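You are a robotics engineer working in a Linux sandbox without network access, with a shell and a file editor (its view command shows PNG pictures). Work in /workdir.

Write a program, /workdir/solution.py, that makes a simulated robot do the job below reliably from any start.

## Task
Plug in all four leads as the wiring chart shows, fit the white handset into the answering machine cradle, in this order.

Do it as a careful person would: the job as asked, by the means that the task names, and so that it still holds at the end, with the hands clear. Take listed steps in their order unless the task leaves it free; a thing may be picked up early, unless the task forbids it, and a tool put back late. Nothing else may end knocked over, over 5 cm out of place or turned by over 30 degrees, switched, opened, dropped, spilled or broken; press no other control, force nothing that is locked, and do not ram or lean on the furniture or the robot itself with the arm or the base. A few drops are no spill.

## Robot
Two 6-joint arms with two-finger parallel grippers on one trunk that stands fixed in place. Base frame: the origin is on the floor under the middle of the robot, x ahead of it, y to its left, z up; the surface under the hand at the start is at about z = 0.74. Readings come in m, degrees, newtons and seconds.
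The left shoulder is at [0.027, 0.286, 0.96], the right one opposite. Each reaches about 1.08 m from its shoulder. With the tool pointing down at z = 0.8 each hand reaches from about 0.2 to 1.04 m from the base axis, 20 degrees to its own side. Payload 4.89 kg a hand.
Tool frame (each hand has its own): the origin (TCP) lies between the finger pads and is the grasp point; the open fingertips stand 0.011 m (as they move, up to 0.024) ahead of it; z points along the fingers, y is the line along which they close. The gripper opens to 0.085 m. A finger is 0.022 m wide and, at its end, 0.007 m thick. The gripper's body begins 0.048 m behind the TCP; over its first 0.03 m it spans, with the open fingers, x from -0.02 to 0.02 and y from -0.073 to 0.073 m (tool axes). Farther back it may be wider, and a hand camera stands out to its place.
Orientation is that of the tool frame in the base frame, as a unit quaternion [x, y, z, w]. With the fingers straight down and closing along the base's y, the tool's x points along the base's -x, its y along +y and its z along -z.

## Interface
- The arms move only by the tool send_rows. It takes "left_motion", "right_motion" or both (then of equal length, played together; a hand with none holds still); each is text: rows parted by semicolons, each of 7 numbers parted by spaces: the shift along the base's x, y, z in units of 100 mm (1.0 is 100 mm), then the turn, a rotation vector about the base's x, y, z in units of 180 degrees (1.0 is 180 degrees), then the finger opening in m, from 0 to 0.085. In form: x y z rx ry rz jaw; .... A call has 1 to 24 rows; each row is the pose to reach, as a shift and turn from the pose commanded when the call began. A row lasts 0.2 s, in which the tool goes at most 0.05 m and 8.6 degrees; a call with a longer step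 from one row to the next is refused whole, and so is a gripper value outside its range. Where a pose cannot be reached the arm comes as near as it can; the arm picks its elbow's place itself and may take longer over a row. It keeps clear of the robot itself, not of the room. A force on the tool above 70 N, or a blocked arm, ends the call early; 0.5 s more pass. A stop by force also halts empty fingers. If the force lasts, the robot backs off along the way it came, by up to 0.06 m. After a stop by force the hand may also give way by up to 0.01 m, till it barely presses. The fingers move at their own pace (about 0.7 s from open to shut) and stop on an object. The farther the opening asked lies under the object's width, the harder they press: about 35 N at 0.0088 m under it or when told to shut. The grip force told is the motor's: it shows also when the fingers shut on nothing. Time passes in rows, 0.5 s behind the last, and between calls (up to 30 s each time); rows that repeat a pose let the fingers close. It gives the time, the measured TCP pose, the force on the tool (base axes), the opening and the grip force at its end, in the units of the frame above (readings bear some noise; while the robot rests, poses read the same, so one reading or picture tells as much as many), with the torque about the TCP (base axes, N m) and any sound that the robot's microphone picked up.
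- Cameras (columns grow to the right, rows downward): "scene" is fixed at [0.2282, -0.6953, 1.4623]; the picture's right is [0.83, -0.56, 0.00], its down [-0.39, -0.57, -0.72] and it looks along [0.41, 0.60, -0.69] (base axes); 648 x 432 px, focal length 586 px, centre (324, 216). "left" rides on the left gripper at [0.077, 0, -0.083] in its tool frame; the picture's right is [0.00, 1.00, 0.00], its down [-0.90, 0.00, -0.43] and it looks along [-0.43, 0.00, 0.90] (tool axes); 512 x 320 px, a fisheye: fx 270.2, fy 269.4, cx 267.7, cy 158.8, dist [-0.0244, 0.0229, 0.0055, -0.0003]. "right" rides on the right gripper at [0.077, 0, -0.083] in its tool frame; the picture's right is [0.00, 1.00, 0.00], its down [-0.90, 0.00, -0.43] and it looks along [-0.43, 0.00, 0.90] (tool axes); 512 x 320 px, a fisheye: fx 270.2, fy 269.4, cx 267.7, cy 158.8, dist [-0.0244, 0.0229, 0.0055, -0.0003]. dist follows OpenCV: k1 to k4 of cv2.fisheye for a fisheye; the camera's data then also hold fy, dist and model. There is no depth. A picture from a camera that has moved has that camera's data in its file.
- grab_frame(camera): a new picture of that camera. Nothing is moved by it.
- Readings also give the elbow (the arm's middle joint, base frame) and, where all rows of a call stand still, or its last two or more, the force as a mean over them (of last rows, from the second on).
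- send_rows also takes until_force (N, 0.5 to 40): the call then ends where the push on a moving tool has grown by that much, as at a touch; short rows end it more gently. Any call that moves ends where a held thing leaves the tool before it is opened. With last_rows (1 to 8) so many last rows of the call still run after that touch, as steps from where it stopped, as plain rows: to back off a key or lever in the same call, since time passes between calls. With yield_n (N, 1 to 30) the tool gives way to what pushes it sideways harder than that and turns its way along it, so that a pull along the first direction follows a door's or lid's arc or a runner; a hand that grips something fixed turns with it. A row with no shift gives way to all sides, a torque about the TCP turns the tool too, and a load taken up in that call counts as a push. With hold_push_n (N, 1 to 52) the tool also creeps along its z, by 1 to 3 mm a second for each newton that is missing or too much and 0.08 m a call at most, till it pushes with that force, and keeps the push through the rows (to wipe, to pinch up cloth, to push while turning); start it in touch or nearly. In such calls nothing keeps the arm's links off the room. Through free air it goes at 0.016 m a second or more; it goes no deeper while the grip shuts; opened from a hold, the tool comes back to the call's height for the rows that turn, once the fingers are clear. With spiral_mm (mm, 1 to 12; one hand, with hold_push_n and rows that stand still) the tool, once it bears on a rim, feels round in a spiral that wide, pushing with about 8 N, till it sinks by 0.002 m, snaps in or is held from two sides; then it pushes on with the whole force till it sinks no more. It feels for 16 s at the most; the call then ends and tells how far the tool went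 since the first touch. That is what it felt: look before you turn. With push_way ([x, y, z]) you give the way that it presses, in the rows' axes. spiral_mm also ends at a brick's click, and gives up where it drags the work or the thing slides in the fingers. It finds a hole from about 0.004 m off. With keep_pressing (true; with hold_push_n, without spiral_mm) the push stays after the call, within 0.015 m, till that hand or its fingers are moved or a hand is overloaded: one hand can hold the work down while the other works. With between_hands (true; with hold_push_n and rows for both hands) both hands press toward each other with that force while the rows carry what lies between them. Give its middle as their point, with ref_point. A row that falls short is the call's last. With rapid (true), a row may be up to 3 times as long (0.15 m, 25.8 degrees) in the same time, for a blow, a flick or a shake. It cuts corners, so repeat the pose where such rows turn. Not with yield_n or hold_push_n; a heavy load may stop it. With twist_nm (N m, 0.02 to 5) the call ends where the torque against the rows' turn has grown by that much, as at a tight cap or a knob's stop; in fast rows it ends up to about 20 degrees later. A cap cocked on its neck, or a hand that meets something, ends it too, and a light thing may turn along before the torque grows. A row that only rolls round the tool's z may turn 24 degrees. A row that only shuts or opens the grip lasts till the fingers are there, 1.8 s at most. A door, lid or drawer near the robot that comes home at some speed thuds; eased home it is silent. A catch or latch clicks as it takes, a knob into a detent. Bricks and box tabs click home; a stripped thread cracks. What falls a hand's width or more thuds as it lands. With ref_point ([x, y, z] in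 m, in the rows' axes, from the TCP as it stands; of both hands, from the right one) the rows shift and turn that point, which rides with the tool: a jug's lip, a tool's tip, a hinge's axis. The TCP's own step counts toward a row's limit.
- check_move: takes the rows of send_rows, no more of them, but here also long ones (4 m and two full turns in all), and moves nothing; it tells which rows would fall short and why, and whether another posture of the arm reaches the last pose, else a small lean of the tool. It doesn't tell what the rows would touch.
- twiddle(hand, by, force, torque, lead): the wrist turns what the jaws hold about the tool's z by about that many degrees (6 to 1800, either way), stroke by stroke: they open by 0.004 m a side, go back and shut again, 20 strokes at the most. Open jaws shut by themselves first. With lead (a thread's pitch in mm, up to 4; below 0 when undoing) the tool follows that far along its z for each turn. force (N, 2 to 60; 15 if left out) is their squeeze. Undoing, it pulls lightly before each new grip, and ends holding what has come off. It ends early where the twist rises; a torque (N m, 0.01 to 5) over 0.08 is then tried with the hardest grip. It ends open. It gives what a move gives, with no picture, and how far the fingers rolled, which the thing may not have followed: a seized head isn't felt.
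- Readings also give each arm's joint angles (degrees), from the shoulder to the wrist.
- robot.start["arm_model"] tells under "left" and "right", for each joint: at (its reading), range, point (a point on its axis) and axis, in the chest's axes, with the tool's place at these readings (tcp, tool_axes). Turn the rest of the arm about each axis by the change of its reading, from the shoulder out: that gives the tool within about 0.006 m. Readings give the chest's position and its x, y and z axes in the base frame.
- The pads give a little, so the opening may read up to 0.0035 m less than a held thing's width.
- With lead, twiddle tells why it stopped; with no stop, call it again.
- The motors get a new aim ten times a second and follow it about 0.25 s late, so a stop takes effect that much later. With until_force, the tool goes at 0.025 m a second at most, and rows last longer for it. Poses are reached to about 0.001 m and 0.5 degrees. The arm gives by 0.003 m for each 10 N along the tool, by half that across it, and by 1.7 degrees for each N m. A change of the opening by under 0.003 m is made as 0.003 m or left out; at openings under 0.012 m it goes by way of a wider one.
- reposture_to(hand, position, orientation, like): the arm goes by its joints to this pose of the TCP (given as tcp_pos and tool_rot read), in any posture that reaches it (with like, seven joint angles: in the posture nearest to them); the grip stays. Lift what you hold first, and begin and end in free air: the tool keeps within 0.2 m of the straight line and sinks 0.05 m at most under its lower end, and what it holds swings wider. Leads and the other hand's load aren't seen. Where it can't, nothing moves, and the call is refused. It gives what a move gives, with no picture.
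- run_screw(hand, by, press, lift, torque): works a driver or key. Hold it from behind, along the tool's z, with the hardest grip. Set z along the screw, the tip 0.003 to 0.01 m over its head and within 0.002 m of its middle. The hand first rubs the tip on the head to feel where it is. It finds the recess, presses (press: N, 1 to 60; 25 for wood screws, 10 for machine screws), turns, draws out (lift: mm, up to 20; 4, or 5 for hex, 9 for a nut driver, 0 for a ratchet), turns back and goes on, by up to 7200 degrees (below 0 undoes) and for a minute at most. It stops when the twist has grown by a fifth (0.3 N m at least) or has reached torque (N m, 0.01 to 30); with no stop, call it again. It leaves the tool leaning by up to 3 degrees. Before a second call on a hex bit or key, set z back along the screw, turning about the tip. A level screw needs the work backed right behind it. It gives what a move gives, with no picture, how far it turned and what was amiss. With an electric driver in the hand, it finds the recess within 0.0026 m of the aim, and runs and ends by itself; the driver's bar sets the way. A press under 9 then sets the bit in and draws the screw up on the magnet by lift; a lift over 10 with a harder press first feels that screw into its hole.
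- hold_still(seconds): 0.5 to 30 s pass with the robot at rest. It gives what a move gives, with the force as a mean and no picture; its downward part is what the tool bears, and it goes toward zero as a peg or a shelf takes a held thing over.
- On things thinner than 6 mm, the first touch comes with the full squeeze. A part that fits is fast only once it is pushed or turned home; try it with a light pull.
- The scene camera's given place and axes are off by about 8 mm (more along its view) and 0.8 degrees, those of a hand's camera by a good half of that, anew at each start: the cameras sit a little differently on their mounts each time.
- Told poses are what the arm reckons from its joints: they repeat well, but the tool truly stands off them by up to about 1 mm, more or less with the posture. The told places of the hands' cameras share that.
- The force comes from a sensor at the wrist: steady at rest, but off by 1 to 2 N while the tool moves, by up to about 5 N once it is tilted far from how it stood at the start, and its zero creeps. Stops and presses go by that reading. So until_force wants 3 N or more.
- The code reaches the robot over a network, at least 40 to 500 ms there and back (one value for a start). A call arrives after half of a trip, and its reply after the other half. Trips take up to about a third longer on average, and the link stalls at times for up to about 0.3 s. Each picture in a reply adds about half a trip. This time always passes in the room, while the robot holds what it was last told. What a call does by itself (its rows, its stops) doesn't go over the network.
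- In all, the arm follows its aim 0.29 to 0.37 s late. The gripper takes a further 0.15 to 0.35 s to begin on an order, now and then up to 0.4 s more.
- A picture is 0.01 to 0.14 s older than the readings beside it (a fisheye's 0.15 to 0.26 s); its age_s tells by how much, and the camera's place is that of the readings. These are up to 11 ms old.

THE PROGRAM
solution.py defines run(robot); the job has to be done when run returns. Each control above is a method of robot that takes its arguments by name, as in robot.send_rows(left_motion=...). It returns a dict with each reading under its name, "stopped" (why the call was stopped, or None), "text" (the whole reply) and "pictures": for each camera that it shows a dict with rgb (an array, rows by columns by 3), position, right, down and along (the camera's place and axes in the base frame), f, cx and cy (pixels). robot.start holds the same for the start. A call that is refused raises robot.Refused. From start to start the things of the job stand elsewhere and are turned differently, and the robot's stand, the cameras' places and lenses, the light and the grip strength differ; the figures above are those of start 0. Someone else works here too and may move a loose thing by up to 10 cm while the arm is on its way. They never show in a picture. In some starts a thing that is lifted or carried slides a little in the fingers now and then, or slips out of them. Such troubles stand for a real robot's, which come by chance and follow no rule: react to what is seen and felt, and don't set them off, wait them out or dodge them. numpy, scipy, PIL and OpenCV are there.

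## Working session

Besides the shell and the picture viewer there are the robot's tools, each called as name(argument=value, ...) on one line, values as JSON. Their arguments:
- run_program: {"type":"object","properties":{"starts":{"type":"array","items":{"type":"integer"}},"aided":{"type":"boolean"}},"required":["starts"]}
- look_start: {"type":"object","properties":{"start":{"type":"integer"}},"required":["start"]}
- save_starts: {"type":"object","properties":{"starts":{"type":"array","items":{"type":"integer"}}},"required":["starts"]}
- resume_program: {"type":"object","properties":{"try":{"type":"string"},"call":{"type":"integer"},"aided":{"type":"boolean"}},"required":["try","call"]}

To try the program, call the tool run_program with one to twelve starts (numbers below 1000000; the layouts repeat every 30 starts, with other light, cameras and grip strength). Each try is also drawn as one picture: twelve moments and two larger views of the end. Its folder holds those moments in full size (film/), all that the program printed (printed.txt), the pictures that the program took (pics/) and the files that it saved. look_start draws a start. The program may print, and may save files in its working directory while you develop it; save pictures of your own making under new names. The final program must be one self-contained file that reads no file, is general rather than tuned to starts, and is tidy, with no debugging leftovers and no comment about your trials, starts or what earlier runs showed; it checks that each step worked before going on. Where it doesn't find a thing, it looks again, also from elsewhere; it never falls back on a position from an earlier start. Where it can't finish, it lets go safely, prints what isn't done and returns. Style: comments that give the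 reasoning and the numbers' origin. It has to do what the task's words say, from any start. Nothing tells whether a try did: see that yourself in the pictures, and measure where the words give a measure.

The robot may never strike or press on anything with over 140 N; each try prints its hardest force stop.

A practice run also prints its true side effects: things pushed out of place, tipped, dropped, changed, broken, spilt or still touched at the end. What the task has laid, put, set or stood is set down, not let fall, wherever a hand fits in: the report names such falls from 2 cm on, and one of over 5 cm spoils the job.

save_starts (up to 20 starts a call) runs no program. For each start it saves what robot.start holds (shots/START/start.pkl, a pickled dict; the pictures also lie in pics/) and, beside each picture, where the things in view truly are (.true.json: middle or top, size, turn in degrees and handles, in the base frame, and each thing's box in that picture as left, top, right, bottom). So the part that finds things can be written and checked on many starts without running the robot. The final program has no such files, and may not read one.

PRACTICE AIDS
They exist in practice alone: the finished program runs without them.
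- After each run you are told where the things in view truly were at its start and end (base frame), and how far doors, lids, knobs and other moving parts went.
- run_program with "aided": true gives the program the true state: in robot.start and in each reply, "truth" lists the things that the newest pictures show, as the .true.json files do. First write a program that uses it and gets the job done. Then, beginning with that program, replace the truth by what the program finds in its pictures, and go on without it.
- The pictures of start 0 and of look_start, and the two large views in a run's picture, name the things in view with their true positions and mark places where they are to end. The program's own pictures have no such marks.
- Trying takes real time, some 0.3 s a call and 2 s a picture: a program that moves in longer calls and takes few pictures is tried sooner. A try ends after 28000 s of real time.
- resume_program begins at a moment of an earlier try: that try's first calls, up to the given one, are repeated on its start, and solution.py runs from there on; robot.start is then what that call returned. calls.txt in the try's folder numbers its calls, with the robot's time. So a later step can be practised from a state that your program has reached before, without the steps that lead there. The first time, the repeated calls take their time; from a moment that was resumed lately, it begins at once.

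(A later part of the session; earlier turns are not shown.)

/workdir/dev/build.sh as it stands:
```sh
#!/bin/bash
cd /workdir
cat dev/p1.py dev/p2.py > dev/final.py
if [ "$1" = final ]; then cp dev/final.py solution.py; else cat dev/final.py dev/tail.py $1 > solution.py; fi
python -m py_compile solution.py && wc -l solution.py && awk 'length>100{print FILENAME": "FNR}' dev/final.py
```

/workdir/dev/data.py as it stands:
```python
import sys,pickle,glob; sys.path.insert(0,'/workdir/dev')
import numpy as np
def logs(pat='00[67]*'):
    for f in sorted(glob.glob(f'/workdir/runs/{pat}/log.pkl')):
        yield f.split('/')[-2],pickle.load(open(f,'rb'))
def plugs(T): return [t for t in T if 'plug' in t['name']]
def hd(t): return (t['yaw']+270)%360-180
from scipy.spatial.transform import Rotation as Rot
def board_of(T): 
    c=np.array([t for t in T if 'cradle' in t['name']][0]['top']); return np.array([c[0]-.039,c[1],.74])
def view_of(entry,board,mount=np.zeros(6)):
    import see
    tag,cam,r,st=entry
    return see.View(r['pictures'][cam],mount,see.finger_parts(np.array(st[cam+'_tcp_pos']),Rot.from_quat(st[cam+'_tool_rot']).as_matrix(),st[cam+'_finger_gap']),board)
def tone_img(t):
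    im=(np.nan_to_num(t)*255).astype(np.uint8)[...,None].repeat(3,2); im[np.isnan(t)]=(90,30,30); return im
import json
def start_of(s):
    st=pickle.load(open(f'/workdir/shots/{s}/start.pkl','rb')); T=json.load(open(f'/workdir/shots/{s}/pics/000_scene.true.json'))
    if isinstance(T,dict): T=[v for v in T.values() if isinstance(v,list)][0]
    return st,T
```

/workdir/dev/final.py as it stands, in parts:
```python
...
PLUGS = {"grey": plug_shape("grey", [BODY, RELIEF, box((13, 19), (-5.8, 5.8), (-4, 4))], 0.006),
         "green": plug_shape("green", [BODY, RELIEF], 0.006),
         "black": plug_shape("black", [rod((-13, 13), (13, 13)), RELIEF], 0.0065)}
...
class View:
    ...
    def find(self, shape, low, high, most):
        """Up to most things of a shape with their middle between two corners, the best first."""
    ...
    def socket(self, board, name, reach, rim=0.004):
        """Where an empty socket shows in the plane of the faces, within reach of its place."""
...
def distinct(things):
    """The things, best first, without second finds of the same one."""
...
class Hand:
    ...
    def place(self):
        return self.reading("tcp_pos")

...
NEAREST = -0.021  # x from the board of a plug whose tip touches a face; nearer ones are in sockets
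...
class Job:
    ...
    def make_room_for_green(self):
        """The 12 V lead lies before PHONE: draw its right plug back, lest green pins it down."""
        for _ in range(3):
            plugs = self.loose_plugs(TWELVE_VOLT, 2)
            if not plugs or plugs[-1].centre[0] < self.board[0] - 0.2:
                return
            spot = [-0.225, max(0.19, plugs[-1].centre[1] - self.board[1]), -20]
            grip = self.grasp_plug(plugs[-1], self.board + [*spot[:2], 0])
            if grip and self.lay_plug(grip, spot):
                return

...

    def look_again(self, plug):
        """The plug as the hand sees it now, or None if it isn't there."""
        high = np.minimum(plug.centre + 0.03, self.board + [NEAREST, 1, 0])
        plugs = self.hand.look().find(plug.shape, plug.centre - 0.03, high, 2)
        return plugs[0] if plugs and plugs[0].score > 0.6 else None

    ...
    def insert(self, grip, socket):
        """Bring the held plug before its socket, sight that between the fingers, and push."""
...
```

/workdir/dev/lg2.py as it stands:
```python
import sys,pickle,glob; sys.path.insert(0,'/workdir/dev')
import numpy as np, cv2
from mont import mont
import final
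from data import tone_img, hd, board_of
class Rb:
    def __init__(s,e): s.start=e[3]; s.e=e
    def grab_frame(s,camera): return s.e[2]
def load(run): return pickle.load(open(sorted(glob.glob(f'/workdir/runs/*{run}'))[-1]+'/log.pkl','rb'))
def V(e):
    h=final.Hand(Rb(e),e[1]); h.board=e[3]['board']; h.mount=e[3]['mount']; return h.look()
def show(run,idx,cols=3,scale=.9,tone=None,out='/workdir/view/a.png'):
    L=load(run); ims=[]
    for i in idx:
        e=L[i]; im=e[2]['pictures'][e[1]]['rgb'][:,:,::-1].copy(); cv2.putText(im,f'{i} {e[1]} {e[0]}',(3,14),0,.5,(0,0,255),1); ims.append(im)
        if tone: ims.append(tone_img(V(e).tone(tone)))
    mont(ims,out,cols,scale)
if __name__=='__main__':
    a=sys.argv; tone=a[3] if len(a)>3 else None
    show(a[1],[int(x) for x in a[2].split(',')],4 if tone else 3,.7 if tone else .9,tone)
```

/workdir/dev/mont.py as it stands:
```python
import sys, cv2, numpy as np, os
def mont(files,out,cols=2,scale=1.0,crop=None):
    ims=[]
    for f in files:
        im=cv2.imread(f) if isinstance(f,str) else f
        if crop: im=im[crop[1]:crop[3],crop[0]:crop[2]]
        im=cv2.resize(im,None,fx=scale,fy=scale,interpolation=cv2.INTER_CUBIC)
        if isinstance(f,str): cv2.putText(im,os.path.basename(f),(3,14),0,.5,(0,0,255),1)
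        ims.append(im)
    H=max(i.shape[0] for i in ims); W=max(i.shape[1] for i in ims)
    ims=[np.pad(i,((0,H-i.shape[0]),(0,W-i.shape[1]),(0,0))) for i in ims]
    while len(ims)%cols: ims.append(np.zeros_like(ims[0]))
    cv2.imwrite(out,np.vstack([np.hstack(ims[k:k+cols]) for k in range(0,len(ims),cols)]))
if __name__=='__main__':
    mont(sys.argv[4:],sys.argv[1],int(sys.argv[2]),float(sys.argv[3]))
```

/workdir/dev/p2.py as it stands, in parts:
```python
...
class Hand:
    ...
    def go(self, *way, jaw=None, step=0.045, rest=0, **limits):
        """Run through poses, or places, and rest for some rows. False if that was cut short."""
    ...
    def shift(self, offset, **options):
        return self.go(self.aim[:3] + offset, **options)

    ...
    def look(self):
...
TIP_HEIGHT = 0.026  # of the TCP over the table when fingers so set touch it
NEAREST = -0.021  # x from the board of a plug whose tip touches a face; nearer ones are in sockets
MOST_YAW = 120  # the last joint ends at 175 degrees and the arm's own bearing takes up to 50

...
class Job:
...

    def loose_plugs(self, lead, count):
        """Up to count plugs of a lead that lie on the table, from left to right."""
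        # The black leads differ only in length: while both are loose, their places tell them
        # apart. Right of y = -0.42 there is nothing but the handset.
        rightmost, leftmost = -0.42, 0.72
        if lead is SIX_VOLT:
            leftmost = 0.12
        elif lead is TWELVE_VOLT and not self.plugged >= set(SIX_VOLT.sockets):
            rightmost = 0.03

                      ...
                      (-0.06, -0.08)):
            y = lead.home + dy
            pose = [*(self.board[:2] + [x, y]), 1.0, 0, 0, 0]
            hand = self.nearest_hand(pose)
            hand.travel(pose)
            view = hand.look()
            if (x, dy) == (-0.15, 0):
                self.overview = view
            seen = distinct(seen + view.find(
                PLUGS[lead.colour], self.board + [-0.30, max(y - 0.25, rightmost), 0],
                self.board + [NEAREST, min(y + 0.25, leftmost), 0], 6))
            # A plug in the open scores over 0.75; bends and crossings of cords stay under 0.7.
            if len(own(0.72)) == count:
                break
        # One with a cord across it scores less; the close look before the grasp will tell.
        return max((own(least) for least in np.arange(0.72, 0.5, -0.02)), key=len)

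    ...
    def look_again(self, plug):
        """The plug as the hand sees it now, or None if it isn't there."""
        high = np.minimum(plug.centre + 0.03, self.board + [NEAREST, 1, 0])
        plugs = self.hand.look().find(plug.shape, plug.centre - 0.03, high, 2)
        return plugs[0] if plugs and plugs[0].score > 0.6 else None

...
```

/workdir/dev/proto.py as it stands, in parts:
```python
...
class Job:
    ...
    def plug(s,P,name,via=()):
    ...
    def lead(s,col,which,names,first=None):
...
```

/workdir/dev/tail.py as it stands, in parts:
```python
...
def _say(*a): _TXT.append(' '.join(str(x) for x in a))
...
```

View /workdir/view/a.png

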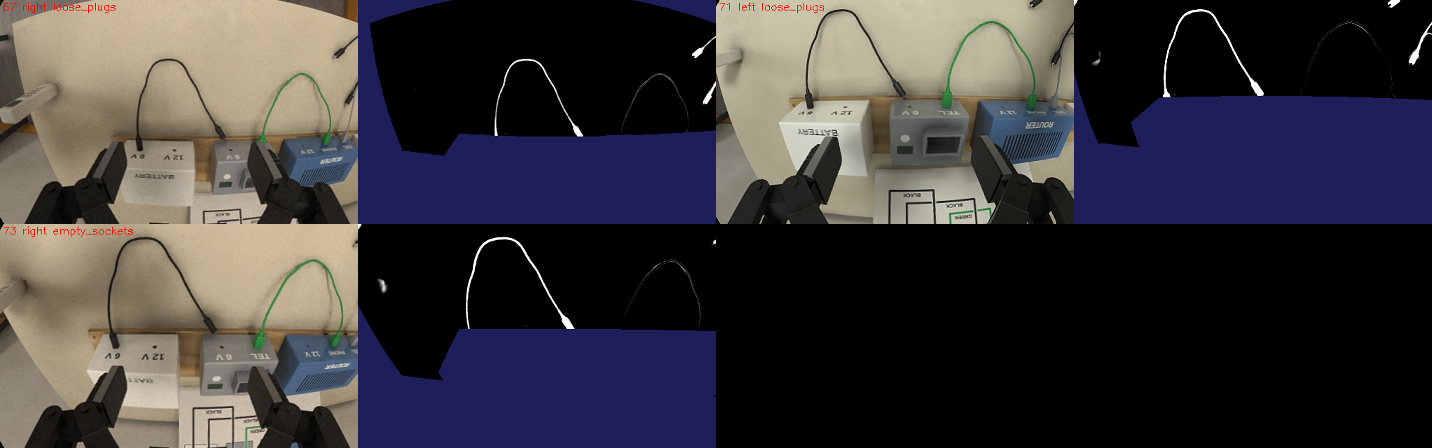

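```bash
cd /workdir; cat > dev/ledge.py <<'E'
import sys; sys.path.insert(0,'/workdir/dev')
from lg2 import *; from final import *
import collections
C=collections.Counter()
for d in sorted(glob.glob('/workdir/runs/028*'))+sorted(glob.glob('/workdir/runs/027*'))[:5]:
    L=load(d.split('/')[-1])
    for i,e in enumerate(L):
        if e[0] not in ('loose_plugs','look_again') or i<28: continue
        v=V(e); b=v.board; y=v.place[1]
        for col in PLUGS:
            for f in v.find(PLUGS[col],np.r_[b[0]-.04,y-.25,0],np.r_[b[0]-.008,y+.25,0],4):
                if f.score<.5 or f.centre[0]-b[0]<NEAREST: continue
                T=[t for t in e[2]['truth'] if t['name']==col+' plug']
                if not T: print('none',d[-3:],i,col,f.score); continue
                t=min(T,key=lambda t:np.linalg.norm((np.array(t['centre'])-f.centre)[:2]))
                C[e[0],t['centre'][2]>.77]+=1
                if t['centre'][2]<.77 or C[e[0],True]<7: print(d[-3:],i,e[0],col,np.round(f.centre-b,3)[:2],round(f.yaw),round(f.score,2),'true',np.round(np.array(t['centre'])-b,3))
print(C)
E
python dev/ledge.py | tail -32
```

```text
273 35 loose_plugs grey [-0.015  0.263] -1 0.71 true [-0.012  0.265  0.047]
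273 36 look_again grey [-0.01   0.413] 5 0.95 true [-0.019  0.389  0.047]
273 36 look_again grey [-0.013  0.265] 0 0.77 true [-0.012  0.265  0.047]
273 42 loose_plugs grey [-0.014  0.263] 0 0.67 true [-0.012  0.265  0.047]
273 45 look_again grey [-0.01   0.272] -3 0.6 true [-0.012  0.265  0.047]
273 71 loose_plugs black [-0.02  -0.248] -6 0.59 true [-0.018 -0.235  0.048]
273 72 loose_plugs black [-0.02  -0.221] -2 0.52 true [-0.018 -0.235  0.048]
273 75 loose_plugs black [-0.009 -0.258] -157 0.87 true [-0.019 -0.235  0.047]
274 67 loose_plugs black [-0.017 -0.069] 32 0.97 true [-0.019 -0.07   0.012]
274 69 loose_plugs black [-0.017 -0.07 ] 31 0.97 true [-0.019 -0.07   0.012]
274 70 loose_plugs black [-0.017 -0.072] 31 0.94 true [-0.021 -0.07   0.012]
274 71 loose_plugs black [-0.017 -0.07 ] 31 0.96 true [-0.021 -0.07   0.012]
274 72 loose_plugs black [-0.017 -0.069] 33 0.94 true [-0.019 -0.07   0.012]
274 79 loose_plugs black [-0.017 -0.07 ] 32 0.97 true [-0.019 -0.07   0.012]
274 81 loose_plugs black [-0.017 -0.07 ] 31 0.98 true [-0.019 -0.07   0.012]
274 82 loose_plugs black [-0.017 -0.072] 29 0.94 true [-0.021 -0.07   0.012]
274 83 loose_plugs black [-0.018 -0.071] 31 0.96 true [-0.021 -0.07   0.012]
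274 84 loose_plugs black [-0.017 -0.069] 34 0.94 true [-0.019 -0.07   0.012]
274 91 loose_plugs black [-0.017 -0.069] 32 0.97 true [-0.019 -0.07   0.012]
274 93 loose_plugs black [-0.016 -0.07 ] 31 0.98 true [-0.019 -0.07   0.012]
274 94 loose_plugs black [-0.017 -0.072] 31 0.94 true [-0.021 -0.07   0.012]
274 95 loose_plugs black [-0.017 -0.07 ] 32 0.95 true [-0.021 -0.07   0.012]
274 96 loose_plugs black [-0.017 -0.069] 33 0.94 true [-0.019 -0.07   0.012]
274 112 loose_plugs black [-0.017 -0.07 ] 32 0.96 true [-0.019 -0.07   0.012]
274 114 loose_plugs black [-0.016 -0.07 ] 31 0.98 true [-0.019 -0.07   0.012]
274 115 loose_plugs black [-0.016 -0.072] 29 0.95 true [-0.021 -0.07   0.012]
274 116 loose_plugs black [-0.017 -0.07 ] 31 0.95 true [-0.021 -0.07   0.012]
274 117 loose_plugs black [-0.017 -0.069] 34 0.94 true [-0.019 -0.07   0.012]
261 29 look_again grey [-0.014  0.246] -4 0.51 true [-0.011  0.265  0.048]
262 40 look_again green [-0.02   0.223] 10 0.6 true [-0.011  0.196  0.048]
265 33 look_again grey [-0.013  0.288] 0 0.58 true [-0.012  0.265  0.048]
Counter({('loose_plugs', True): 36, ('loose_plugs', False): 20, ('look_again', True): 7})
```

```bash
cd /workdir; python - <<'E'
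s=open('dev/p2.py').read()
s=s.replace('''NEAREST = -0.021  # x from the board of a plug whose tip touches a face; nearer ones are in sockets
''','')
old=s[s.index("            seen = distinct(seen + view.find("):s.index("            # A plug in the open scores over 0.75")]
new='''            seen = distinct(seen + self.lying_plugs(
                view, PLUGS[lead.colour], self.board + [-0.30, max(y - 0.25, rightmost), 0],
                self.board + [0, min(y + 0.25, leftmost), 0], 6))
'''
s=s.replace(old,new)
old=s[s.index("        high = np.minimum(plug.centre + 0.03, self.board + [NEAREST"):s.index("        return plugs[0] if plugs and plugs[0].score > 0.6")]
new='''        plugs = self.lying_plugs(self.hand.look(), plug.shape,
                                 plug.centre - 0.03, plug.centre + 0.03, 3)
'''
s=s.replace(old,new)
s=s.replace('''    def loose_plugs(self, lead, count):
''','''    def lying_plugs(self, view, shape, low, high, most):
        """The plugs that a view shows between two corners, leaving out those in sockets."""
        # A plug whose tip touches a face has its middle 21 mm before it, or 13 mm if it lies
        # askew. That near, a poor fit is the back of a plug in a socket.
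        face = self.board[0]
        plugs = view.find(shape, low, [min(high[0], face - 0.013), *high[1:]], most)
        return [plug for plug in plugs if plug.centre[0] < face - 0.021 or plug.score > 0.85]

    def loose_plugs(self, lead, count):
''')
open('dev/p2.py','w').write(s)
E
grep -n NEAREST dev/p2.py; cat > dev/hook_ledge.py <<'E'

_press = Job.press
def _ledge(self, home, force):
    if force == 8:
        k = _J.setdefault('pushes', 0); _J['pushes'] += 1
        if k % 3 == int(self.board[0] * 1e6) % 3 and k < 11:
            _say('LEDGE', k); print('LEDGE', k, end=' ')
            self.hand.go(home + [-0.008, 0, -0.008], step=0.004, until_force=3)
            self.hand.shift([-0.002, 0, 0]); self.hand.go(jaw=0.03, rest=2); self.hand.shift([-0.01, 0, 0.03]); self.hand.go(jaw=0, rest=2)
            return False
    return _press(self, home, force)
Job.press = _ledge
E
dev/build.sh dev/hook_ledge.py
```

```text
1238 solution.py
```

run_program(starts=[278,279,280,281,282,283], aided=true)

```text
start 278: the program ran to its end; ended at 807 s after 429 calls; force stops 0; side effects: none; picture: runs/029_start278/film.png
truly, at the start (base frame, m): grey lead middle [0.545, 0.242, 0.743]; grey plug middle [0.655, 0.251, 0.746], turned -104.0 degrees; grey plug middle [0.638, 0.181, 0.746], turned -104.0 degrees; green lead middle [0.551, -0.06, 0.743]; green plug middle [0.651, -0.014, 0.746], turned -84.0 degrees; green plug middle [0.659, -0.085, 0.746], turned -84.0 degrees; black lead middle [0.595, 0.11, 0.743]; black plug middle [0.698, 0.147, 0.746], turned -89.0 degrees; black plug middle [0.698, 0.075, 0.746], turned -89.0 degrees; black lead middle [0.575, -0.253, 0.743]; black plug middle [0.684, -0.255, 0.746], turned -111.0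 degrees; black plug middle [0.659, -0.322, 0.746], turned -111.0 degrees; white handset middle [0.598, -0.418, 0.814], turned -11.0 degrees; answering machine cradle top [0.8, -0.121, 0.824], turned -90.0 degrees
truly, at the end (base frame, m): grey lead middle [0.65, 0.207, 0.766]; grey plug middle [0.748, 0.269, 0.788], turned -90.0 degrees; grey plug middle [0.748, 0.144, 0.788], turned -90.0 degrees; green lead middle [0.656, -0.018, 0.765]; green plug middle [0.748, 0.074, 0.788], turned -90.0 degrees; green plug middle [0.748, -0.109, 0.788], turned -90.0 degrees; black lead middle [0.685, -0.14, 0.782]; black plug middle [0.747, 0.004, 0.787], turned -90.0 degrees; black plug middle [0.747, -0.286, 0.788], turned -91.0 degrees; black lead middle [0.656, -0.265, 0.764]; black plug middle [0.746, -0.173, 0.787], turned -90.0 degrees; black plug middle [0.746, -0.356, 0.788], turned -91.0 degrees; white handset middle [0.8, -0.122, 0.898], turned -90.0 degrees; answering machine cradle top [0.8, -0.121, 0.824], turned -90.0 degrees
LEDGE 0 LEDGE 3 LEDGE 6 LEDGE 9 All leads and the handset are in.
real 713 cpu 24 sim 807.4 pics 93 {'grasp_plug': 15, 'insert': 13, 'lay_plug': 7, 'park': 1, 'cradle': 1} []

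start 279: the program ran to its end; ended at 823 s after 404 calls; force stops 0; side effects: none; picture: runs/029_start279/film.png
truly, at the start (base frame, m): grey lead middle [0.486, 0.282, 0.743]; grey plug middle [0.596, 0.276, 0.746], turned -112.0 degrees; grey plug middle [0.569, 0.209, 0.746], turned -112.0 degrees; green lead middle [0.489, -0.085, 0.743]; green plug middle [0.598, -0.107, 0.746], turned -120.0 degrees; green plug middle [0.561, -0.169, 0.746], turned -120.0 degrees; black lead middle [0.479, 0.063, 0.743]; black plug middle [0.585, 0.039, 0.746], turned -122.0 degrees; black plug middle [0.547, -0.022, 0.746], turned -122.0 degrees; black lead middle [0.51, -0.321, 0.743]; black plug middle [0.59, -0.247, 0.746], turned -67.0 degrees; black plug middle [0.619, -0.313, 0.746], turned -67.0 degrees; white handset middle [0.528, -0.484, 0.814], turned 10.0 degrees; answering machine cradle top [0.73, -0.121, 0.824], turned -90.0 degrees; wiring chart middle [0.964, -0.157, 0.873], turned -90.0 degrees
truly, at the end (base frame, m): grey lead middle [0.579, 0.206, 0.766]; grey plug middle [0.678, 0.269, 0.788], turned -90.0 degrees; grey plug middle [0.678, 0.144, 0.788], turned -90.0 degrees; green lead middle [0.586, -0.018, 0.765]; green plug middle [0.678, 0.074, 0.788], turned -90.0 degrees; green plug middle [0.678, -0.109, 0.788], turned -90.0 degrees; black lead middle [0.614, -0.141, 0.78]; black plug middle [0.676, 0.004, 0.787], turned -90.0 degrees; black plug middle [0.676, -0.286, 0.788], turned -91.0 degrees; black lead middle [0.586, -0.264, 0.765]; black plug middle [0.676, -0.173, 0.788], turned -90.0 degrees; black plug middle [0.676, -0.356, 0.787], turned -90.0 degrees; white handset middle [0.73, -0.121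, 0.898], turned -90.0 degrees; answering machine cradle top [0.73, -0.121, 0.824], turned -90.0 degrees
LEDGE 0 LEDGE 3 LEDGE 6 LEDGE 9 All leads and the handset are in.
real 687 cpu 24 sim 823.1 pics 84 {'grasp_plug': 13, 'insert': 12, 'lay_plug': 5, 'park': 1, 'cradle': 1} []

start 280: the program ran to its end; ended at 808 s after 376 calls; force stops 0; side effects: none; picture: runs/029_start280/film.png
truly, at the start (base frame, m): grey lead middle [0.525, 0.344, 0.743]; grey plug middle [0.625, 0.392, 0.746], turned -83.0 degrees; grey plug middle [0.633, 0.32, 0.746], turned -83.0 degrees; green lead middle [0.549, 0.024, 0.743]; green plug middle [0.653, 0.059, 0.746], turned -91.0 degrees; green plug middle [0.652, -0.013, 0.746], turned -91.0 degrees; black lead middle [0.595, 0.146, 0.743]; black plug middle [0.671, 0.224, 0.746], turned -64.0 degrees; black plug middle [0.703, 0.159, 0.746], turned -64.0 degrees; black lead middle [0.589, -0.078, 0.743]; black plug middle [0.698, -0.078, 0.746], turned -110.0 degrees; black plug middle [0.674, -0.146, 0.746], turned -110.0 degrees; white handset middle [0.676, -0.262, 0.814], turned 63.0 degrees; answering machine cradle top [0.8, 0.02, 0.824], turned -90.0 degrees
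truly, at the end (base frame, m): grey lead middle [0.65, 0.348, 0.765]; grey plug middle [0.749, 0.41, 0.788], turned -90.0 degrees; grey plug middle [0.748, 0.285, 0.788], turned -90.0 degrees; green lead middle [0.656, 0.123, 0.765]; green plug middle [0.748, 0.215, 0.788], turned -90.0 degrees; green plug middle [0.748, 0.032, 0.788], turned -90.0 degrees; black lead middle [0.685, 0.001, 0.78]; black plug middle [0.747, 0.145, 0.788], turned -90.0 degrees; black plug middle [0.747, -0.145, 0.788], turned -91.0 degrees; black lead middle [0.656, -0.123, 0.765]; black plug middle [0.747, -0.032, 0.788], turned -90.0 degrees; black plug middle [0.747, -0.215, 0.788], turned -90.0 degrees; white handset middle [0.8, 0.021, 0.898], turned -90.0 degrees; answering machine cradle top [0.8, 0.02, 0.824], turned -90.0 degrees
LEDGE 2 LEDGE 5 LEDGE 8 All leads and the handset are in.
real 670 cpu 21 sim 807.8 pics 80 {'grasp_plug': 12, 'insert': 11, 'lay_plug': 4, 'park': 1, 'cradle': 1} []

start 281: the program ran to its end; ended at 944 s after 443 calls; force stops 0; side effects: none; picture: runs/029_start281/film.png
truly, at the start (base frame, m): grey lead middle [0.512, 0.519, 0.743]; grey plug middle [0.622, 0.511, 0.746], turned -113.0 degrees; grey plug middle [0.594, 0.445, 0.746], turned -113.0 degrees; green lead middle [0.515, 0.152, 0.743]; green plug middle [0.624, 0.173, 0.746], turned -98.0 degrees; green plug middle [0.613, 0.102, 0.746], turned -98.0 degrees; black lead middle [0.591, 0.317, 0.743]; black plug middle [0.689, 0.364, 0.746], turned -84.0 degrees; black plug middle [0.697, 0.293, 0.746], turned -84.0 degrees; black lead middle [0.559, -0.086, 0.743]; black plug middle [0.663, -0.054, 0.746], turned -92.0 degrees; black plug middle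 [0.66, -0.126, 0.746], turned -92.0 degrees; white handset middle [0.682, -0.238, 0.814], turned -142.0 degrees; answering machine cradle top [0.8, 0.091, 0.824], turned -90.0 degrees
truly, at the end (base frame, m): grey lead middle [0.65, 0.418, 0.766]; grey plug middle [0.748, 0.481, 0.788], turned -90.0 degrees; grey plug middle [0.748, 0.356, 0.788], turned -90.0 degrees; green lead middle [0.656, 0.194, 0.765]; green plug middle [0.748, 0.286, 0.788], turned -90.0 degrees; green plug middle [0.748, 0.103, 0.788], turned -90.0 degrees; black lead middle [0.685, 0.071, 0.78]; black plug middle [0.747, 0.216, 0.788], turned -90.0 degrees; black plug middle [0.747, -0.074, 0.788], turned -91.0 degrees; black lead middle [0.656, -0.052, 0.765]; black plug middle [0.747, 0.039, 0.788], turned -90.0 degrees; black plug middle [0.747, -0.144, 0.788], turned -90.0 degrees; white handset middle [0.8, 0.091, 0.898], turned -90.0 degrees; answering machine cradle top [0.8, 0.091, 0.824], turned -90.0 degrees
LEDGE 0 LEDGE 3 LEDGE 6 LEDGE 9 All leads and the handset are in.
real 789 cpu 26 sim 944.3 pics 91 {'grasp_plug': 15, 'insert': 13, 'lay_plug': 7, 'park': 1, 'cradle': 1} ['278:carry_plug:stopped in row 9 (left hand): the held thing left the tool']

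start 282: the program ran to its end; ended at 863 s after 447 calls; force stops 0; side effects: none; picture: runs/029_start282/film.png
truly, at the start (base frame, m): grey lead middle [0.475, 0.332, 0.743]; grey plug middle [0.539, 0.422, 0.746], turned -54.0 degrees; grey plug middle [0.581, 0.363, 0.746], turned -54.0 degrees; green lead middle [0.445, 0.087, 0.743]; green plug middle [0.556, 0.078, 0.746], turned -113.0 degrees; green plug middle [0.525, 0.013, 0.746], turned -114.0 degrees; black lead middle [0.438, 0.188, 0.743]; black plug middle [0.532, 0.248, 0.746], turned -71.0 degrees; black plug middle [0.542, 0.177, 0.746], turned -76.0 degrees; black lead middle [0.358, -0.103, 0.741]; black plug middle [0.465, -0.084, 0.746], turned -100.0 degrees; black plug middle [0.454, -0.155, 0.746], turned -100.0 degrees; white handset middle [0.512, -0.355, 0.814], turned 71.0 degrees; answering machine cradle top [0.694, -0.015, 0.824], turned -90.0 degrees
truly, at the end (base frame, m): grey lead middle [0.544, 0.312, 0.766]; grey plug middle [0.642, 0.375, 0.788], turned -90.0 degrees; grey plug middle [0.642, 0.25, 0.788], turned -90.0 degrees; green lead middle [0.55, 0.088, 0.765]; green plug middle [0.642, 0.18, 0.788], turned -90.0 degrees; green plug middle [0.642, -0.003, 0.788], turned -90.0 degrees; black lead middle [0.579, -0.034, 0.78]; black plug middle [0.641, 0.11, 0.788], turned -90.0 degrees; black plug middle [0.64, -0.179, 0.788], turned -92.0 degrees; black lead middle [0.55, -0.158, 0.764]; black plug middle [0.64, -0.067, 0.788], turned -90.0 degrees; black plug middle [0.64, -0.25, 0.788], turned -91.0 degrees; white handset middle [0.694, -0.015, 0.898], turned -90.0 degrees; answering machine cradle top [0.694, -0.015, 0.824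], turned -90.0 degrees
LEDGE 1 LEDGE 4 LEDGE 7 LEDGE 10 All leads and the handset are in.
real 776 cpu 25 sim 862.9 pics 94 {'grasp_plug': 16, 'insert': 13, 'lay_plug': 8, 'park': 1, 'cradle': 1} []

start 283: the program ran to its end; ended at 718 s after 371 calls; force stops 0; side effects: none; picture: runs/029_start283/film.png
truly, at the start (base frame, m): grey lead middle [0.514, 0.242, 0.743]; grey plug middle [0.608, 0.3, 0.746], turned -77.0 degrees; grey plug middle [0.623, 0.23, 0.746], turned -77.0 degrees; green lead middle [0.556, -0.07, 0.743]; green plug middle [0.636, 0.006, 0.746], turned -65.0 degrees; green plug middle [0.666, -0.06, 0.746], turned -65.0 degrees; black lead middle [0.572, 0.098, 0.743]; black plug middle [0.676, 0.131, 0.746], turned -92.0 degrees; black plug middle [0.674, 0.059, 0.746], turned -92.0 degrees; black lead middle [0.597, -0.248, 0.743]; black plug middle [0.672, -0.17, 0.746], turned -63.0 degrees; black plug middle [0.705, -0.234, 0.746], turned -63.0 degrees; white handset middle [0.698, -0.369, 0.814], turned -160.0 degrees; answering machine cradle top [0.8, -0.05, 0.824], turned -90.0 degrees
truly, at the end (base frame, m): grey lead middle [0.65, 0.277, 0.765]; grey plug middle [0.749, 0.339, 0.788], turned -90.0 degrees; grey plug middle [0.748, 0.214, 0.788], turned -90.0 degrees; green lead middle [0.656, 0.053, 0.765]; green plug middle [0.748, 0.144, 0.788], turned -90.0 degrees; green plug middle [0.748, -0.039, 0.788], turned -90.0 degrees; black lead middle [0.685, -0.07, 0.78]; black plug middle [0.747, 0.075, 0.788], turned -91.0 degrees; black plug middle [0.746, -0.215, 0.788], turned -91.0 degrees; black lead middle [0.656, -0.194, 0.765]; black plug middle [0.747, -0.103, 0.788], turned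 -90.0 degrees; black plug middle [0.747, -0.285, 0.788], turned -90.0 degrees; white handset middle [0.801, -0.051, 0.898], turned -90.0 degrees; answering machine cradle top [0.8, -0.05, 0.824], turned -90.0 degrees
LEDGE 2 LEDGE 5 LEDGE 8 All leads and the handset are in.
real 626 cpu 21 sim 717.9 pics 80 {'grasp_plug': 12, 'insert': 11, 'lay_plug': 4, 'park': 1, 'cradle': 1} []
```

```bash
cd /workdir; python - <<'E'
import glob,re,numpy as np
n=0
for f in sorted(glob.glob('runs/*/trace.txt')):
    t=open(f).read()
    k=t.find('<< grasp_handset True')
    if k<0 or 'T T' not in t[:400]: continue
    n+=1
    P=[np.array(list(map(float,m.split(',')[:2]))) for m in re.findall(r'whi\(([^)]*)\)',t[:k])]
    if P and np.ptp(P,axis=0).max()>.01: print('handset moved before first grasp',f,P[0],P[-1])
    # handset moved while parked
    a=t.find('<< park'); b=t.find('>> cradle')
    if 0<a<b:
        P=[np.array(list(map(float,m.split(',')[:2]))) for m in re.findall(r'whi\(([^)]*)\)',t[a:b])]
        if P and np.ptp(P,axis=0).max()>.01: print('moved after park',f,P[0],P[-1])
print(n)
E
dev/build.sh final; sed -n '/^# Plugs are held/,/^class Job/p' solution.py; sed -n '/    def insert/,/    # The handset/p' solution.py; grep -n -i "trial\|start \|runs\? \|debug\|truth\|print(" solution.py; python -m pyflakes solution.py 2>&1 | head
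```

```text
moved after park runs/011_start64/trace.txt [-0.121 -0.461] [-0.122 -0.462]
handset moved before first grasp runs/011_start67/trace.txt [-0.061 -0.287] [-0.031 -0.378]
121
1149 solution.py
# Plugs are held with the hand leaning, so that its body stays clear of the devices, and 7 mm
# behind their middle, so that the fingers stop short of the face when the plug is home.
LEAN = 15
BEHIND = 0.007
HOME = -0.013 - BEHIND  # the TCP's x from the board by then
TIP_LENGTH = {"square": 0.012, "round": 0.0085}
PLUG_JAW = 0.024  # 4.5 mm to spare on each side, yet narrow enough to miss a cord alongside
TIP_HEIGHT = 0.026  # of the TCP over the table when fingers so set touch it
MOST_YAW = 120  # the last joint ends at 175 degrees and the arm's own bearing takes up to 50

# Where the handset waits, from the board: beyond the reach of the cords and the hand at work.
PARKING = np.array([-0.12, -0.46, 0.0])
CLEARING = np.array([-0.20, -0.42, 0.0])  # where there is room for it to lie along y

# twist: the hand's yaw less the plug's; height: the TCP's over the plug's middle;
# true: whether the plug sits well enough in the fingers to hit a socket.
Grip = namedtuple("Grip", "twist height true")


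class Job:
    def insert(self, grip, socket):
        """Bring the held plug before its socket, sight that between the fingers, and push."""
        hand = self.hand
        # Heights count from the table that the fingers have touched: that is surer than a look.
        # The heel is the back of the plug's body, 26 mm from the face once it is home.
        heel = socket_place(np.r_[hand.board[:2], TABLE], socket) - [0.026, 0, 0]
        from_heel = np.array([0.013 - BEHIND, 0, grip.height])
        hand.go(heel + from_heel - [0.032, 0, 0], step=0.02, rest=1)
        seen = hand.look().socket(hand.board, socket, 0.003, rim=0.001)
        if seen is not None:
            heel[1] = seen[1]

        def line_up(pitch):
            """Stand clear before the socket, for a plug pitched so. Gives the TCP's place home."""
            home = heel + turn(0, -pitch) @ from_heel
            hand.go([home[0] - 0.018, *hand.aim[1:3]],
                    [*(home - [0.018, 0, 0]), 0, LEAN - pitch, 0], step=0.01)
            return home

        # Its cord may have pitched the plug about its heel, mostly nose up, and force on the face
        # would twist it further. So light pushes first feel for the pitch at which the tip goes
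        # 2 mm past the face. 5 degrees move the tip by 3 mm, and the opening catches 4.
        short = {}  # of home, at each pitch
        for pitch in 0, 5, -5, 10, 15:
            home = line_up(pitch)
            if not hand.holding:
                return False
            if self.press(home, 8):
                return self.leave_plugged(socket)
            short[pitch] = home[0] - hand.place[0]
            best = min(short, key=short.get)
            if short[best] < max(TIP_LENGTH[SOCKETS[socket][1]], *short.values()) - 0.002:
                return self.push(socket, home if best == pitch else line_up(best))
        return self.push(socket, line_up(0))  # a tight socket may just need more than 8 N

    def press(self, home, force):
        """Aim past home by what the arm and the pads give under a force. True at a snap."""
        self.hand.go(home + [0.008 + 0.0005 * force, 0, 0], step=0.004, until_force=force)
        return "snap" in self.hand.reply["text"]

    def push(self, socket, home):
        """Push the plug in, hardest only if it is nearly there, or else back it out again."""
        hand = self.hand
        if self.press(home, 30) or (hand.place[0] > home[0] - 0.005 and self.press(home, 40)):
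            return self.leave_plugged(socket)
        hand.go(home - [0.035, 0, 0], step=0.01)
        return False

    def leave_plugged(self, socket):
        hand = self.hand
        self.press(hand.aim[:3], 15)  # a light latch takes up to 2 mm before the plug is fully in
        hand.go(jaw=PLUG_JAW + 0.004, rest=2)
        hand.shift([-0.012, 0, 0.05], step=0.01, until_force=8)
        self.plugged.add(socket)
        return True

    def press_home(self, lead, socket):
        """Take hold of a plug that hangs in its socket and push it on, or else lay it down."""
        home = socket_place(self.board, socket) + [HOME, 0, 0.019]
        above = [*(home + [-0.022, 0, 0.06]), 0, LEAN, 0]
        hand = self.nearest_hand(above)
        hand.travel(above, PLUG_JAW)
        hand.go(home - [0.006, 0, 0], step=0.005, until_force=4)
        if not (hand.squeeze() and self.push(socket, home - [0.003, 0, 0])):
            grip = Grip(0, 0.019, False)
            self.lay_plug(grip, self.free_spot(lead, grip))

    # The handset
8:start on the table, in the plane of the devices' front faces, level with the cradle's middle.
290:        """How surely a cord runs off within 16 degrees from the back of a plug's body."""
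483:        """Run through poses, or places, and rest for some rows. False if that was cut short."""
824:        start = tcp - 0.065 * way_in
1145:        print(f"Stopped: {reason}")
1149:    print("Not done: " + "; ".join(undone) if undone else "All leads and the handset are in.")
python3.13: No module named pyflakes
```

```bash
cd /workdir; k=$(grep -n "<< grasp_handset True" runs/011_start67/trace.txt | head -1 | cut -d: -f1); head -$k runs/011_start67/trace.txt | tail -n +36 | grep -v "<< find \|pic" | cut -c1-140 | tail -28; dev/build.sh
```

```text
    c259 t557.7 l push [-0.0265  0.1244  0.8085] -0 15 F [3.2, -0.3, -1.5] gap 0.0129 ['stopped in row 5 (left hand): FORCE']
    c260 t560.1 l push [-0.0165  0.1241  0.8082] 0 13 F [-1.5, 0.3, 0.1] gap 0.0129 ['heard: snap', 'stopped in row 8 (left hand): FORCE']
    c261 t562.1 l push [-0.0166  0.1241  0.8081] 0 13 F [-0.1, -0.2, -0.1] gap 0.0276 
    c262 t565.3 l push [-0.0283  0.1241  0.8574] 0 13 F [-0.1, -0.3, -0.5] gap 0.0276 
<< insert True
<< connect None
>> empty_sockets [{'DSL', 'LINE', 'TEL', 'router 12 V', 'battery 6 V', 'machine 6 V', 'PHONE', 'battery 12 V'}]
    c263 t568.0 l empty_sockets [-0.1202  0.2598  0.95  ] -0 15 F [-0.3, -0.5, -0.3] gap 0.0851 
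      T bla(-0.015,0.125,0.788,0,90) bla(-0.015,-0.164,0.788,-1,90) bla(-0.017,-0.051,0.788,0,91)
    c265 t572.2 l retire [-0.5012  0.5299  1.0997] -0 1 F [0.3, -0.1, -0.8] gap 0.0851 
    c266 t577.0 r empty_sockets [-0.1197 -0.1098  0.95  ] -0 15 F [-2.0, -1.1, -0.5] gap 0.0851 
<< empty_sockets set()
>> ready_handset []
>> find_handset []
    c268 t580.1 r spot_handset [-0.0053 -0.2878  0.9994] 0 0 F [-1.4, -0.1, -0.3] gap 0.0851 
<< spot_handset flat(-0.0307,-0.3790,-72,s1.00)
    c270 t583.4 r spot_handset [ 0.0244 -0.3796  1.0003] 0 0 F [-1.1, -0.3, -0.1] gap 0.0851 
<< spot_handset flat(-0.0308,-0.3784,-72,s0.98)
<< find_handset flat(-0.0308,-0.3784,-72,s0.98)
>> stand_up [flat(-0.0308,-0.3784,-72,s0.98)]
    c272 t588.0 r stand_up [-0.0307 -0.3786  0.9301] -72 0 F [-0.4, -0.1, 0.2] gap 0.0851 
<< shows_display True
<< shows_display False
>> grasp_handset [[0.8007,-0.429,0.763,-72.08,0,0],0.048]
    c274 t590.0 r grasp_handset [-0.0307 -0.3785  0.93  ] -72 0 F [-0.7, -0.6, 0.3] gap 0.0741 
    c275 t597.7 r grasp_handset [-0.0305 -0.3781  0.763 ] -72 0 F [-1.1, -0.2, 0.5] gap 0.0741 
    c276 t600.4 r grasp_handset [-0.0306 -0.3782  0.763 ] -72 0 F [-1.8, -0.3, 0.8] gap 0.0481 
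<< grasp_handset True
1226 solution.py
```

run_program(starts=[67,284,285,286,287,288], aided=true)

```text
start 67: the program ran to its end; ended at 650 s after 283 calls; force stops 0; side effects: none; picture: runs/030_start67/film.png
truly, at the start (base frame, m): grey lead middle [0.587, 0.344, 0.743]; grey plug middle [0.697, 0.35, 0.746], turned -106.0 degrees; grey plug middle [0.678, 0.281, 0.746], turned -106.0 degrees; green lead middle [0.642, -0.023, 0.743]; green plug middle [0.731, 0.042, 0.746], turned -73.0 degrees; green plug middle [0.753, -0.027, 0.746], turned -73.0 degrees; black lead middle [0.601, 0.11, 0.743]; black plug middle [0.686, 0.177, 0.746], turned -71.0 degrees; black plug middle [0.709, 0.109, 0.746], turned -71.0 degrees; black lead middle [0.612, -0.25, 0.743]; black plug middle [0.678, -0.164, 0.746], turned -57.0 degrees; black plug middle [0.717, -0.224, 0.746], turned -57.0 degrees; white handset middle [0.771, -0.338, 0.814], turned -162.0 degrees; answering machine cradle top [0.871, -0.051, 0.824], turned -90.0 degrees
truly, at the end (base frame, m): grey lead middle [0.72, 0.277, 0.765]; grey plug middle [0.819, 0.339, 0.788], turned -90.0 degrees; grey plug middle [0.819, 0.214, 0.788], turned -90.0 degrees; green lead middle [0.727, 0.053, 0.765]; green plug middle [0.819, 0.144, 0.788], turned -90.0 degrees; green plug middle [0.819, -0.039, 0.788], turned -90.0 degrees; black lead middle [0.756, -0.07, 0.78]; black plug middle [0.817, 0.075, 0.788], turned -90.0 degrees; black plug middle [0.817, -0.215, 0.788], turned -91.0 degrees; black lead middle [0.727, -0.194, 0.764]; black plug middle [0.817, -0.102, 0.788], turned -90.0 degrees; black plug middle [0.817, -0.285, 0.788], turned -90.0 degrees;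 white handset middle [0.871, -0.05, 0.898], turned -90.0 degrees; answering machine cradle top [0.871, -0.051, 0.824], turned -90.0 degrees
All leads and the handset are in.
real 598 cpu 20 sim 650.3 pics 70 {'grasp_plug': 9, 'insert': 8, 'lay_plug': 1, 'park': 1, 'cradle': 1} []

start 284: the program ran to its end; ended at 538 s after 277 calls; force stops 0; side effects: none; picture: runs/030_start284/film.png
truly, at the start (base frame, m): grey lead middle [0.584, 0.425, 0.743]; grey plug middle [0.694, 0.44, 0.746], turned -101.0 degrees; grey plug middle [0.68, 0.369, 0.746], turned -101.0 degrees; green lead middle [0.52, 0.098, 0.743]; green plug middle [0.623, 0.138, 0.746], turned -88.0 degrees; green plug middle [0.626, 0.066, 0.746], turned -88.0 degrees; black lead middle [0.547, 0.23, 0.743]; black plug middle [0.644, 0.28, 0.746], turned -82.0 degrees; black plug middle [0.654, 0.209, 0.746], turned -82.0 degrees; black lead middle [0.558, -0.069, 0.743]; black plug middle [0.666, -0.053, 0.746], turned -101.0 degrees; black plug middle [0.652, -0.124, 0.746], turned -101.0 degrees; white handset middle [0.624, -0.262, 0.814], turned -51.0 degrees; answering machine cradle top [0.8, 0.02, 0.824], turned -90.0 degrees
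truly, at the end (base frame, m): grey lead middle [0.65, 0.348, 0.766]; grey plug middle [0.749, 0.41, 0.788], turned -90.0 degrees; grey plug middle [0.748, 0.285, 0.788], turned -90.0 degrees; green lead middle [0.656, 0.123, 0.765]; green plug middle [0.748, 0.215, 0.788], turned -90.0 degrees; green plug middle [0.748, 0.032, 0.788], turned -90.0 degrees; black lead middle [0.685, 0.001, 0.78]; black plug middle [0.747, 0.145, 0.788], turned -90.0 degrees; black plug middle [0.747, -0.144, 0.788], turned -91.0 degrees; black lead middle [0.656, -0.123, 0.765]; black plug middle [0.747, -0.032, 0.788], turned -91.0 degrees; black plug middle [0.747, -0.215, 0.788], turned -90.0 degrees; white handset middle [0.801, 0.02, 0.898], turned -90.0 degrees; answering machine cradle top [0.8, 0.02, 0.824], turned -90.0 degrees
All leads and the handset are in.
real 529 cpu 19 sim 538.4 pics 68 {'grasp_plug': 9, 'insert': 8, 'lay_plug': 1, 'park': 1, 'cradle': 1} []

start 285: the program ran to its end; ended at 597 s after 284 calls; force stops 0; side effects: none; picture: runs/030_start285/film.png
truly, at the start (base frame, m): grey lead middle [0.531, 0.521, 0.743]; grey plug middle [0.639, 0.502, 0.746], turned -119.0 degrees; grey plug middle [0.604, 0.439, 0.746], turned -119.0 degrees; green lead middle [0.533, 0.137, 0.743]; green plug middle [0.641, 0.157, 0.746], turned -98.0 degrees; green plug middle [0.631, 0.086, 0.746], turned -98.0 degrees; black lead middle [0.563, 0.222, 0.743]; black plug middle [0.652, 0.284, 0.746], turned -74.0 degrees; black plug middle [0.671, 0.215, 0.746], turned -74.0 degrees; black lead middle [0.536, -0.068, 0.743]; black plug middle [0.597, 0.022, 0.746], turned -54.0 degrees; black plug middle [0.64, -0.036, 0.746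], turned -54.0 degrees; white handset middle [0.68, -0.318, 0.814], turned -84.0 degrees; answering machine cradle top [0.8, 0.091, 0.824], turned -90.0 degrees
truly, at the end (base frame, m): grey lead middle [0.65, 0.418, 0.765]; grey plug middle [0.749, 0.481, 0.788], turned -90.0 degrees; grey plug middle [0.748, 0.356, 0.788], turned -90.0 degrees; green lead middle [0.656, 0.194, 0.765]; green plug middle [0.748, 0.286, 0.788], turned -90.0 degrees; green plug middle [0.748, 0.103, 0.788], turned -90.0 degrees; black lead middle [0.685, 0.071, 0.78]; black plug middle [0.747, 0.216, 0.788], turned -90.0 degrees; black plug middle [0.747, -0.074, 0.788], turned -91.0 degrees; black lead middle [0.656, -0.052, 0.765]; black plug middle [0.747, 0.039, 0.788], turned -90.0 degrees; black plug middle [0.747, -0.144, 0.788], turned -90.0 degrees; white handset middle [0.8, 0.091, 0.898], turned -90.0 degrees; answering machine cradle top [0.8, 0.091, 0.824], turned -90.0 degrees
All leads and the handset are in.
real 573 cpu 20 sim 596.5 pics 70 {'grasp_plug': 9, 'insert': 8, 'lay_plug': 1, 'park': 1, 'cradle': 1} []

start 286: the program ran to its end; ended at 548 s after 276 calls; force stops 0; side effects: none; picture: runs/030_start286/film.png
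truly, at the start (base frame, m): grey lead middle [0.66, 0.303, 0.743]; grey plug middle [0.746, 0.373, 0.746], turned -70.0 degrees; grey plug middle [0.771, 0.305, 0.746], turned -70.0 degrees; green lead middle [0.633, -0.095, 0.743]; green plug middle [0.722, -0.03, 0.746], turned -73.0 degrees; green plug middle [0.743, -0.099, 0.746], turned -73.0 degrees; black lead middle [0.62, 0.119, 0.743]; black plug middle [0.728, 0.133, 0.746], turned -102.0 degrees; black plug middle [0.714, 0.063, 0.746], turned -102.0 degrees; black lead middle [0.546, -0.208, 0.742]; black plug middle [0.636, -0.148, 0.746], turned -76.0 degrees; black plug middle [0.654, -0.217, 0.746], turned -76.0 degrees; white handset middle [0.639, -0.342, 0.814], turned 62.0 degrees; answering machine cradle top [0.871, -0.051, 0.824], turned -90.0 degrees
truly, at the end (base frame, m): grey lead middle [0.72, 0.277, 0.766]; grey plug middle [0.819, 0.339, 0.788], turned -90.0 degrees; grey plug middle [0.819, 0.214, 0.788], turned -90.0 degrees; green lead middle [0.727, 0.052, 0.765]; green plug middle [0.819, 0.144, 0.788], turned -90.0 degrees; green plug middle [0.819, -0.039, 0.788], turned -90.0 degrees; black lead middle [0.756, -0.07, 0.78]; black plug middle [0.817, 0.075, 0.788], turned -90.0 degrees; black plug middle [0.817, -0.215, 0.788], turned -91.0 degrees; black lead middle [0.727, -0.194, 0.765]; black plug middle [0.817, -0.102, 0.788], turned -90.0 degrees; black plug middle [0.817, -0.285, 0.788], turned -90.0 degrees; white handset middle [0.87, -0.051, 0.898], turned -90.0 degrees; answering machine cradle top [0.871, -0.051, 0.824], turned -90.0 degrees
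All leads and the handset are in.
real 524 cpu 18 sim 547.5 pics 68 {'grasp_plug': 9, 'insert': 8, 'lay_plug': 1, 'park': 1, 'cradle': 1} []

start 287: the program ran to its end; ended at 796 s after 336 calls; force stops 0; side effects: none; picture: runs/030_start287/film.png
truly, at the start (base frame, m): grey lead middle [0.514, 0.269, 0.743]; grey plug middle [0.606, 0.33, 0.746], turned -76.0 degrees; grey plug middle [0.624, 0.26, 0.746], turned -76.0 degrees; green lead middle [0.549, -0.011, 0.743]; green plug middle [0.651, 0.029, 0.746], turned -88.0 degrees; green plug middle [0.654, -0.043, 0.746], turned -88.0 degrees; black lead middle [0.591, 0.136, 0.743]; black plug middle [0.69, 0.181, 0.746], turned -85.0 degrees; black plug middle [0.697, 0.109, 0.746], turned -85.0 degrees; black lead middle [0.537, -0.153, 0.743]; black plug middle [0.646, -0.158, 0.746], turned -112.0 degrees; black plug middle [0.619, -0.224, 0.746], turned -112.0 degrees; white handset middle [0.596, -0.379, 0.814], turned -33.0 degrees; answering machine cradle top [0.8, -0.05, 0.824], turned -90.0 degrees
truly, at the end (base frame, m): grey lead middle [0.65, 0.277, 0.765]; grey plug middle [0.748, 0.339, 0.788], turned -90.0 degrees; grey plug middle [0.748, 0.215, 0.788], turned -90.0 degrees; green lead middle [0.656, 0.052, 0.765]; green plug middle [0.748, 0.144, 0.788], turned -90.0 degrees; green plug middle [0.748, -0.039, 0.788], turned -90.0 degrees; black lead middle [0.685, -0.07, 0.78]; black plug middle [0.747, 0.074, 0.788], turned -90.0 degrees; black plug middle [0.747, -0.215, 0.788], turned -91.0 degrees; black lead middle [0.656, -0.194, 0.765]; black plug middle [0.747, -0.103, 0.788], turned -90.0 degrees; black plug middle [0.747, -0.285,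 0.788], turned -90.0 degrees; white handset middle [0.8, -0.052, 0.898], turned -90.0 degrees; answering machine cradle top [0.8, -0.05, 0.824], turned -90.0 degrees
All leads and the handset are in.
real 712 cpu 23 sim 796.1 pics 83 {'grasp_plug': 10, 'insert': 9, 'lay_plug': 2, 'park': 1, 'cradle': 2} ['297:cradle:stopped in row 4 (right hand): the held thing left the tool']

start 288: the program ran to its end; ended at 640 s after 276 calls; force stops 0; side effects: none; picture: runs/030_start288/film.png
truly, at the start (base frame, m): grey lead middle [0.532, 0.28, 0.743]; grey plug middle [0.641, 0.271, 0.746], turned -114.0 degrees; grey plug middle [0.612, 0.205, 0.746], turned -114.0 degrees; green lead middle [0.557, -0.09, 0.743]; green plug middle [0.664, -0.064, 0.746], turned -96.0 degrees; green plug middle [0.657, -0.136, 0.746], turned -96.0 degrees; black lead middle [0.526, 0.044, 0.743]; black plug middle [0.617, 0.104, 0.746], turned -76.0 degrees; black plug middle [0.634, 0.034, 0.746], turned -76.0 degrees; black lead middle [0.509, -0.25, 0.743]; black plug middle [0.61, -0.208, 0.746], turned -87.0 degrees; black plug middle [0.614, -0.28, 0.746], turned -87.0 degrees; white handset middle [0.598, -0.432, 0.814], turned 134.0 degrees; answering machine cradle top [0.8, -0.121, 0.824], turned -90.0 degrees
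truly, at the end (base frame, m): grey lead middle [0.65, 0.206, 0.766]; grey plug middle [0.749, 0.269, 0.788], turned -90.0 degrees; grey plug middle [0.748, 0.144, 0.788], turned -90.0 degrees; green lead middle [0.656, -0.018, 0.765]; green plug middle [0.748, 0.074, 0.788], turned -90.0 degrees; green plug middle [0.748, -0.109, 0.788], turned -90.0 degrees; black lead middle [0.685, -0.14, 0.78]; black plug middle [0.747, 0.004, 0.788], turned -90.0 degrees; black plug middle [0.746, -0.286, 0.788], turned -91.0 degrees; black lead middle [0.656, -0.264, 0.765]; black plug middle [0.747, -0.173, 0.788], turned -90.0 degrees; black plug middle [0.746, -0.356, 0.788], turned -90.0 degrees; white handset middle [0.8, -0.122, 0.898], turned -90.0 degrees; answering machine cradle top [0.8, -0.121, 0.824], turned -90.0 degrees
All leads and the handset are in.
real 589 cpu 20 sim 639.9 pics 68 {'grasp_plug': 9, 'insert': 8, 'lay_plug': 1, 'park': 1, 'cradle': 1} []
```

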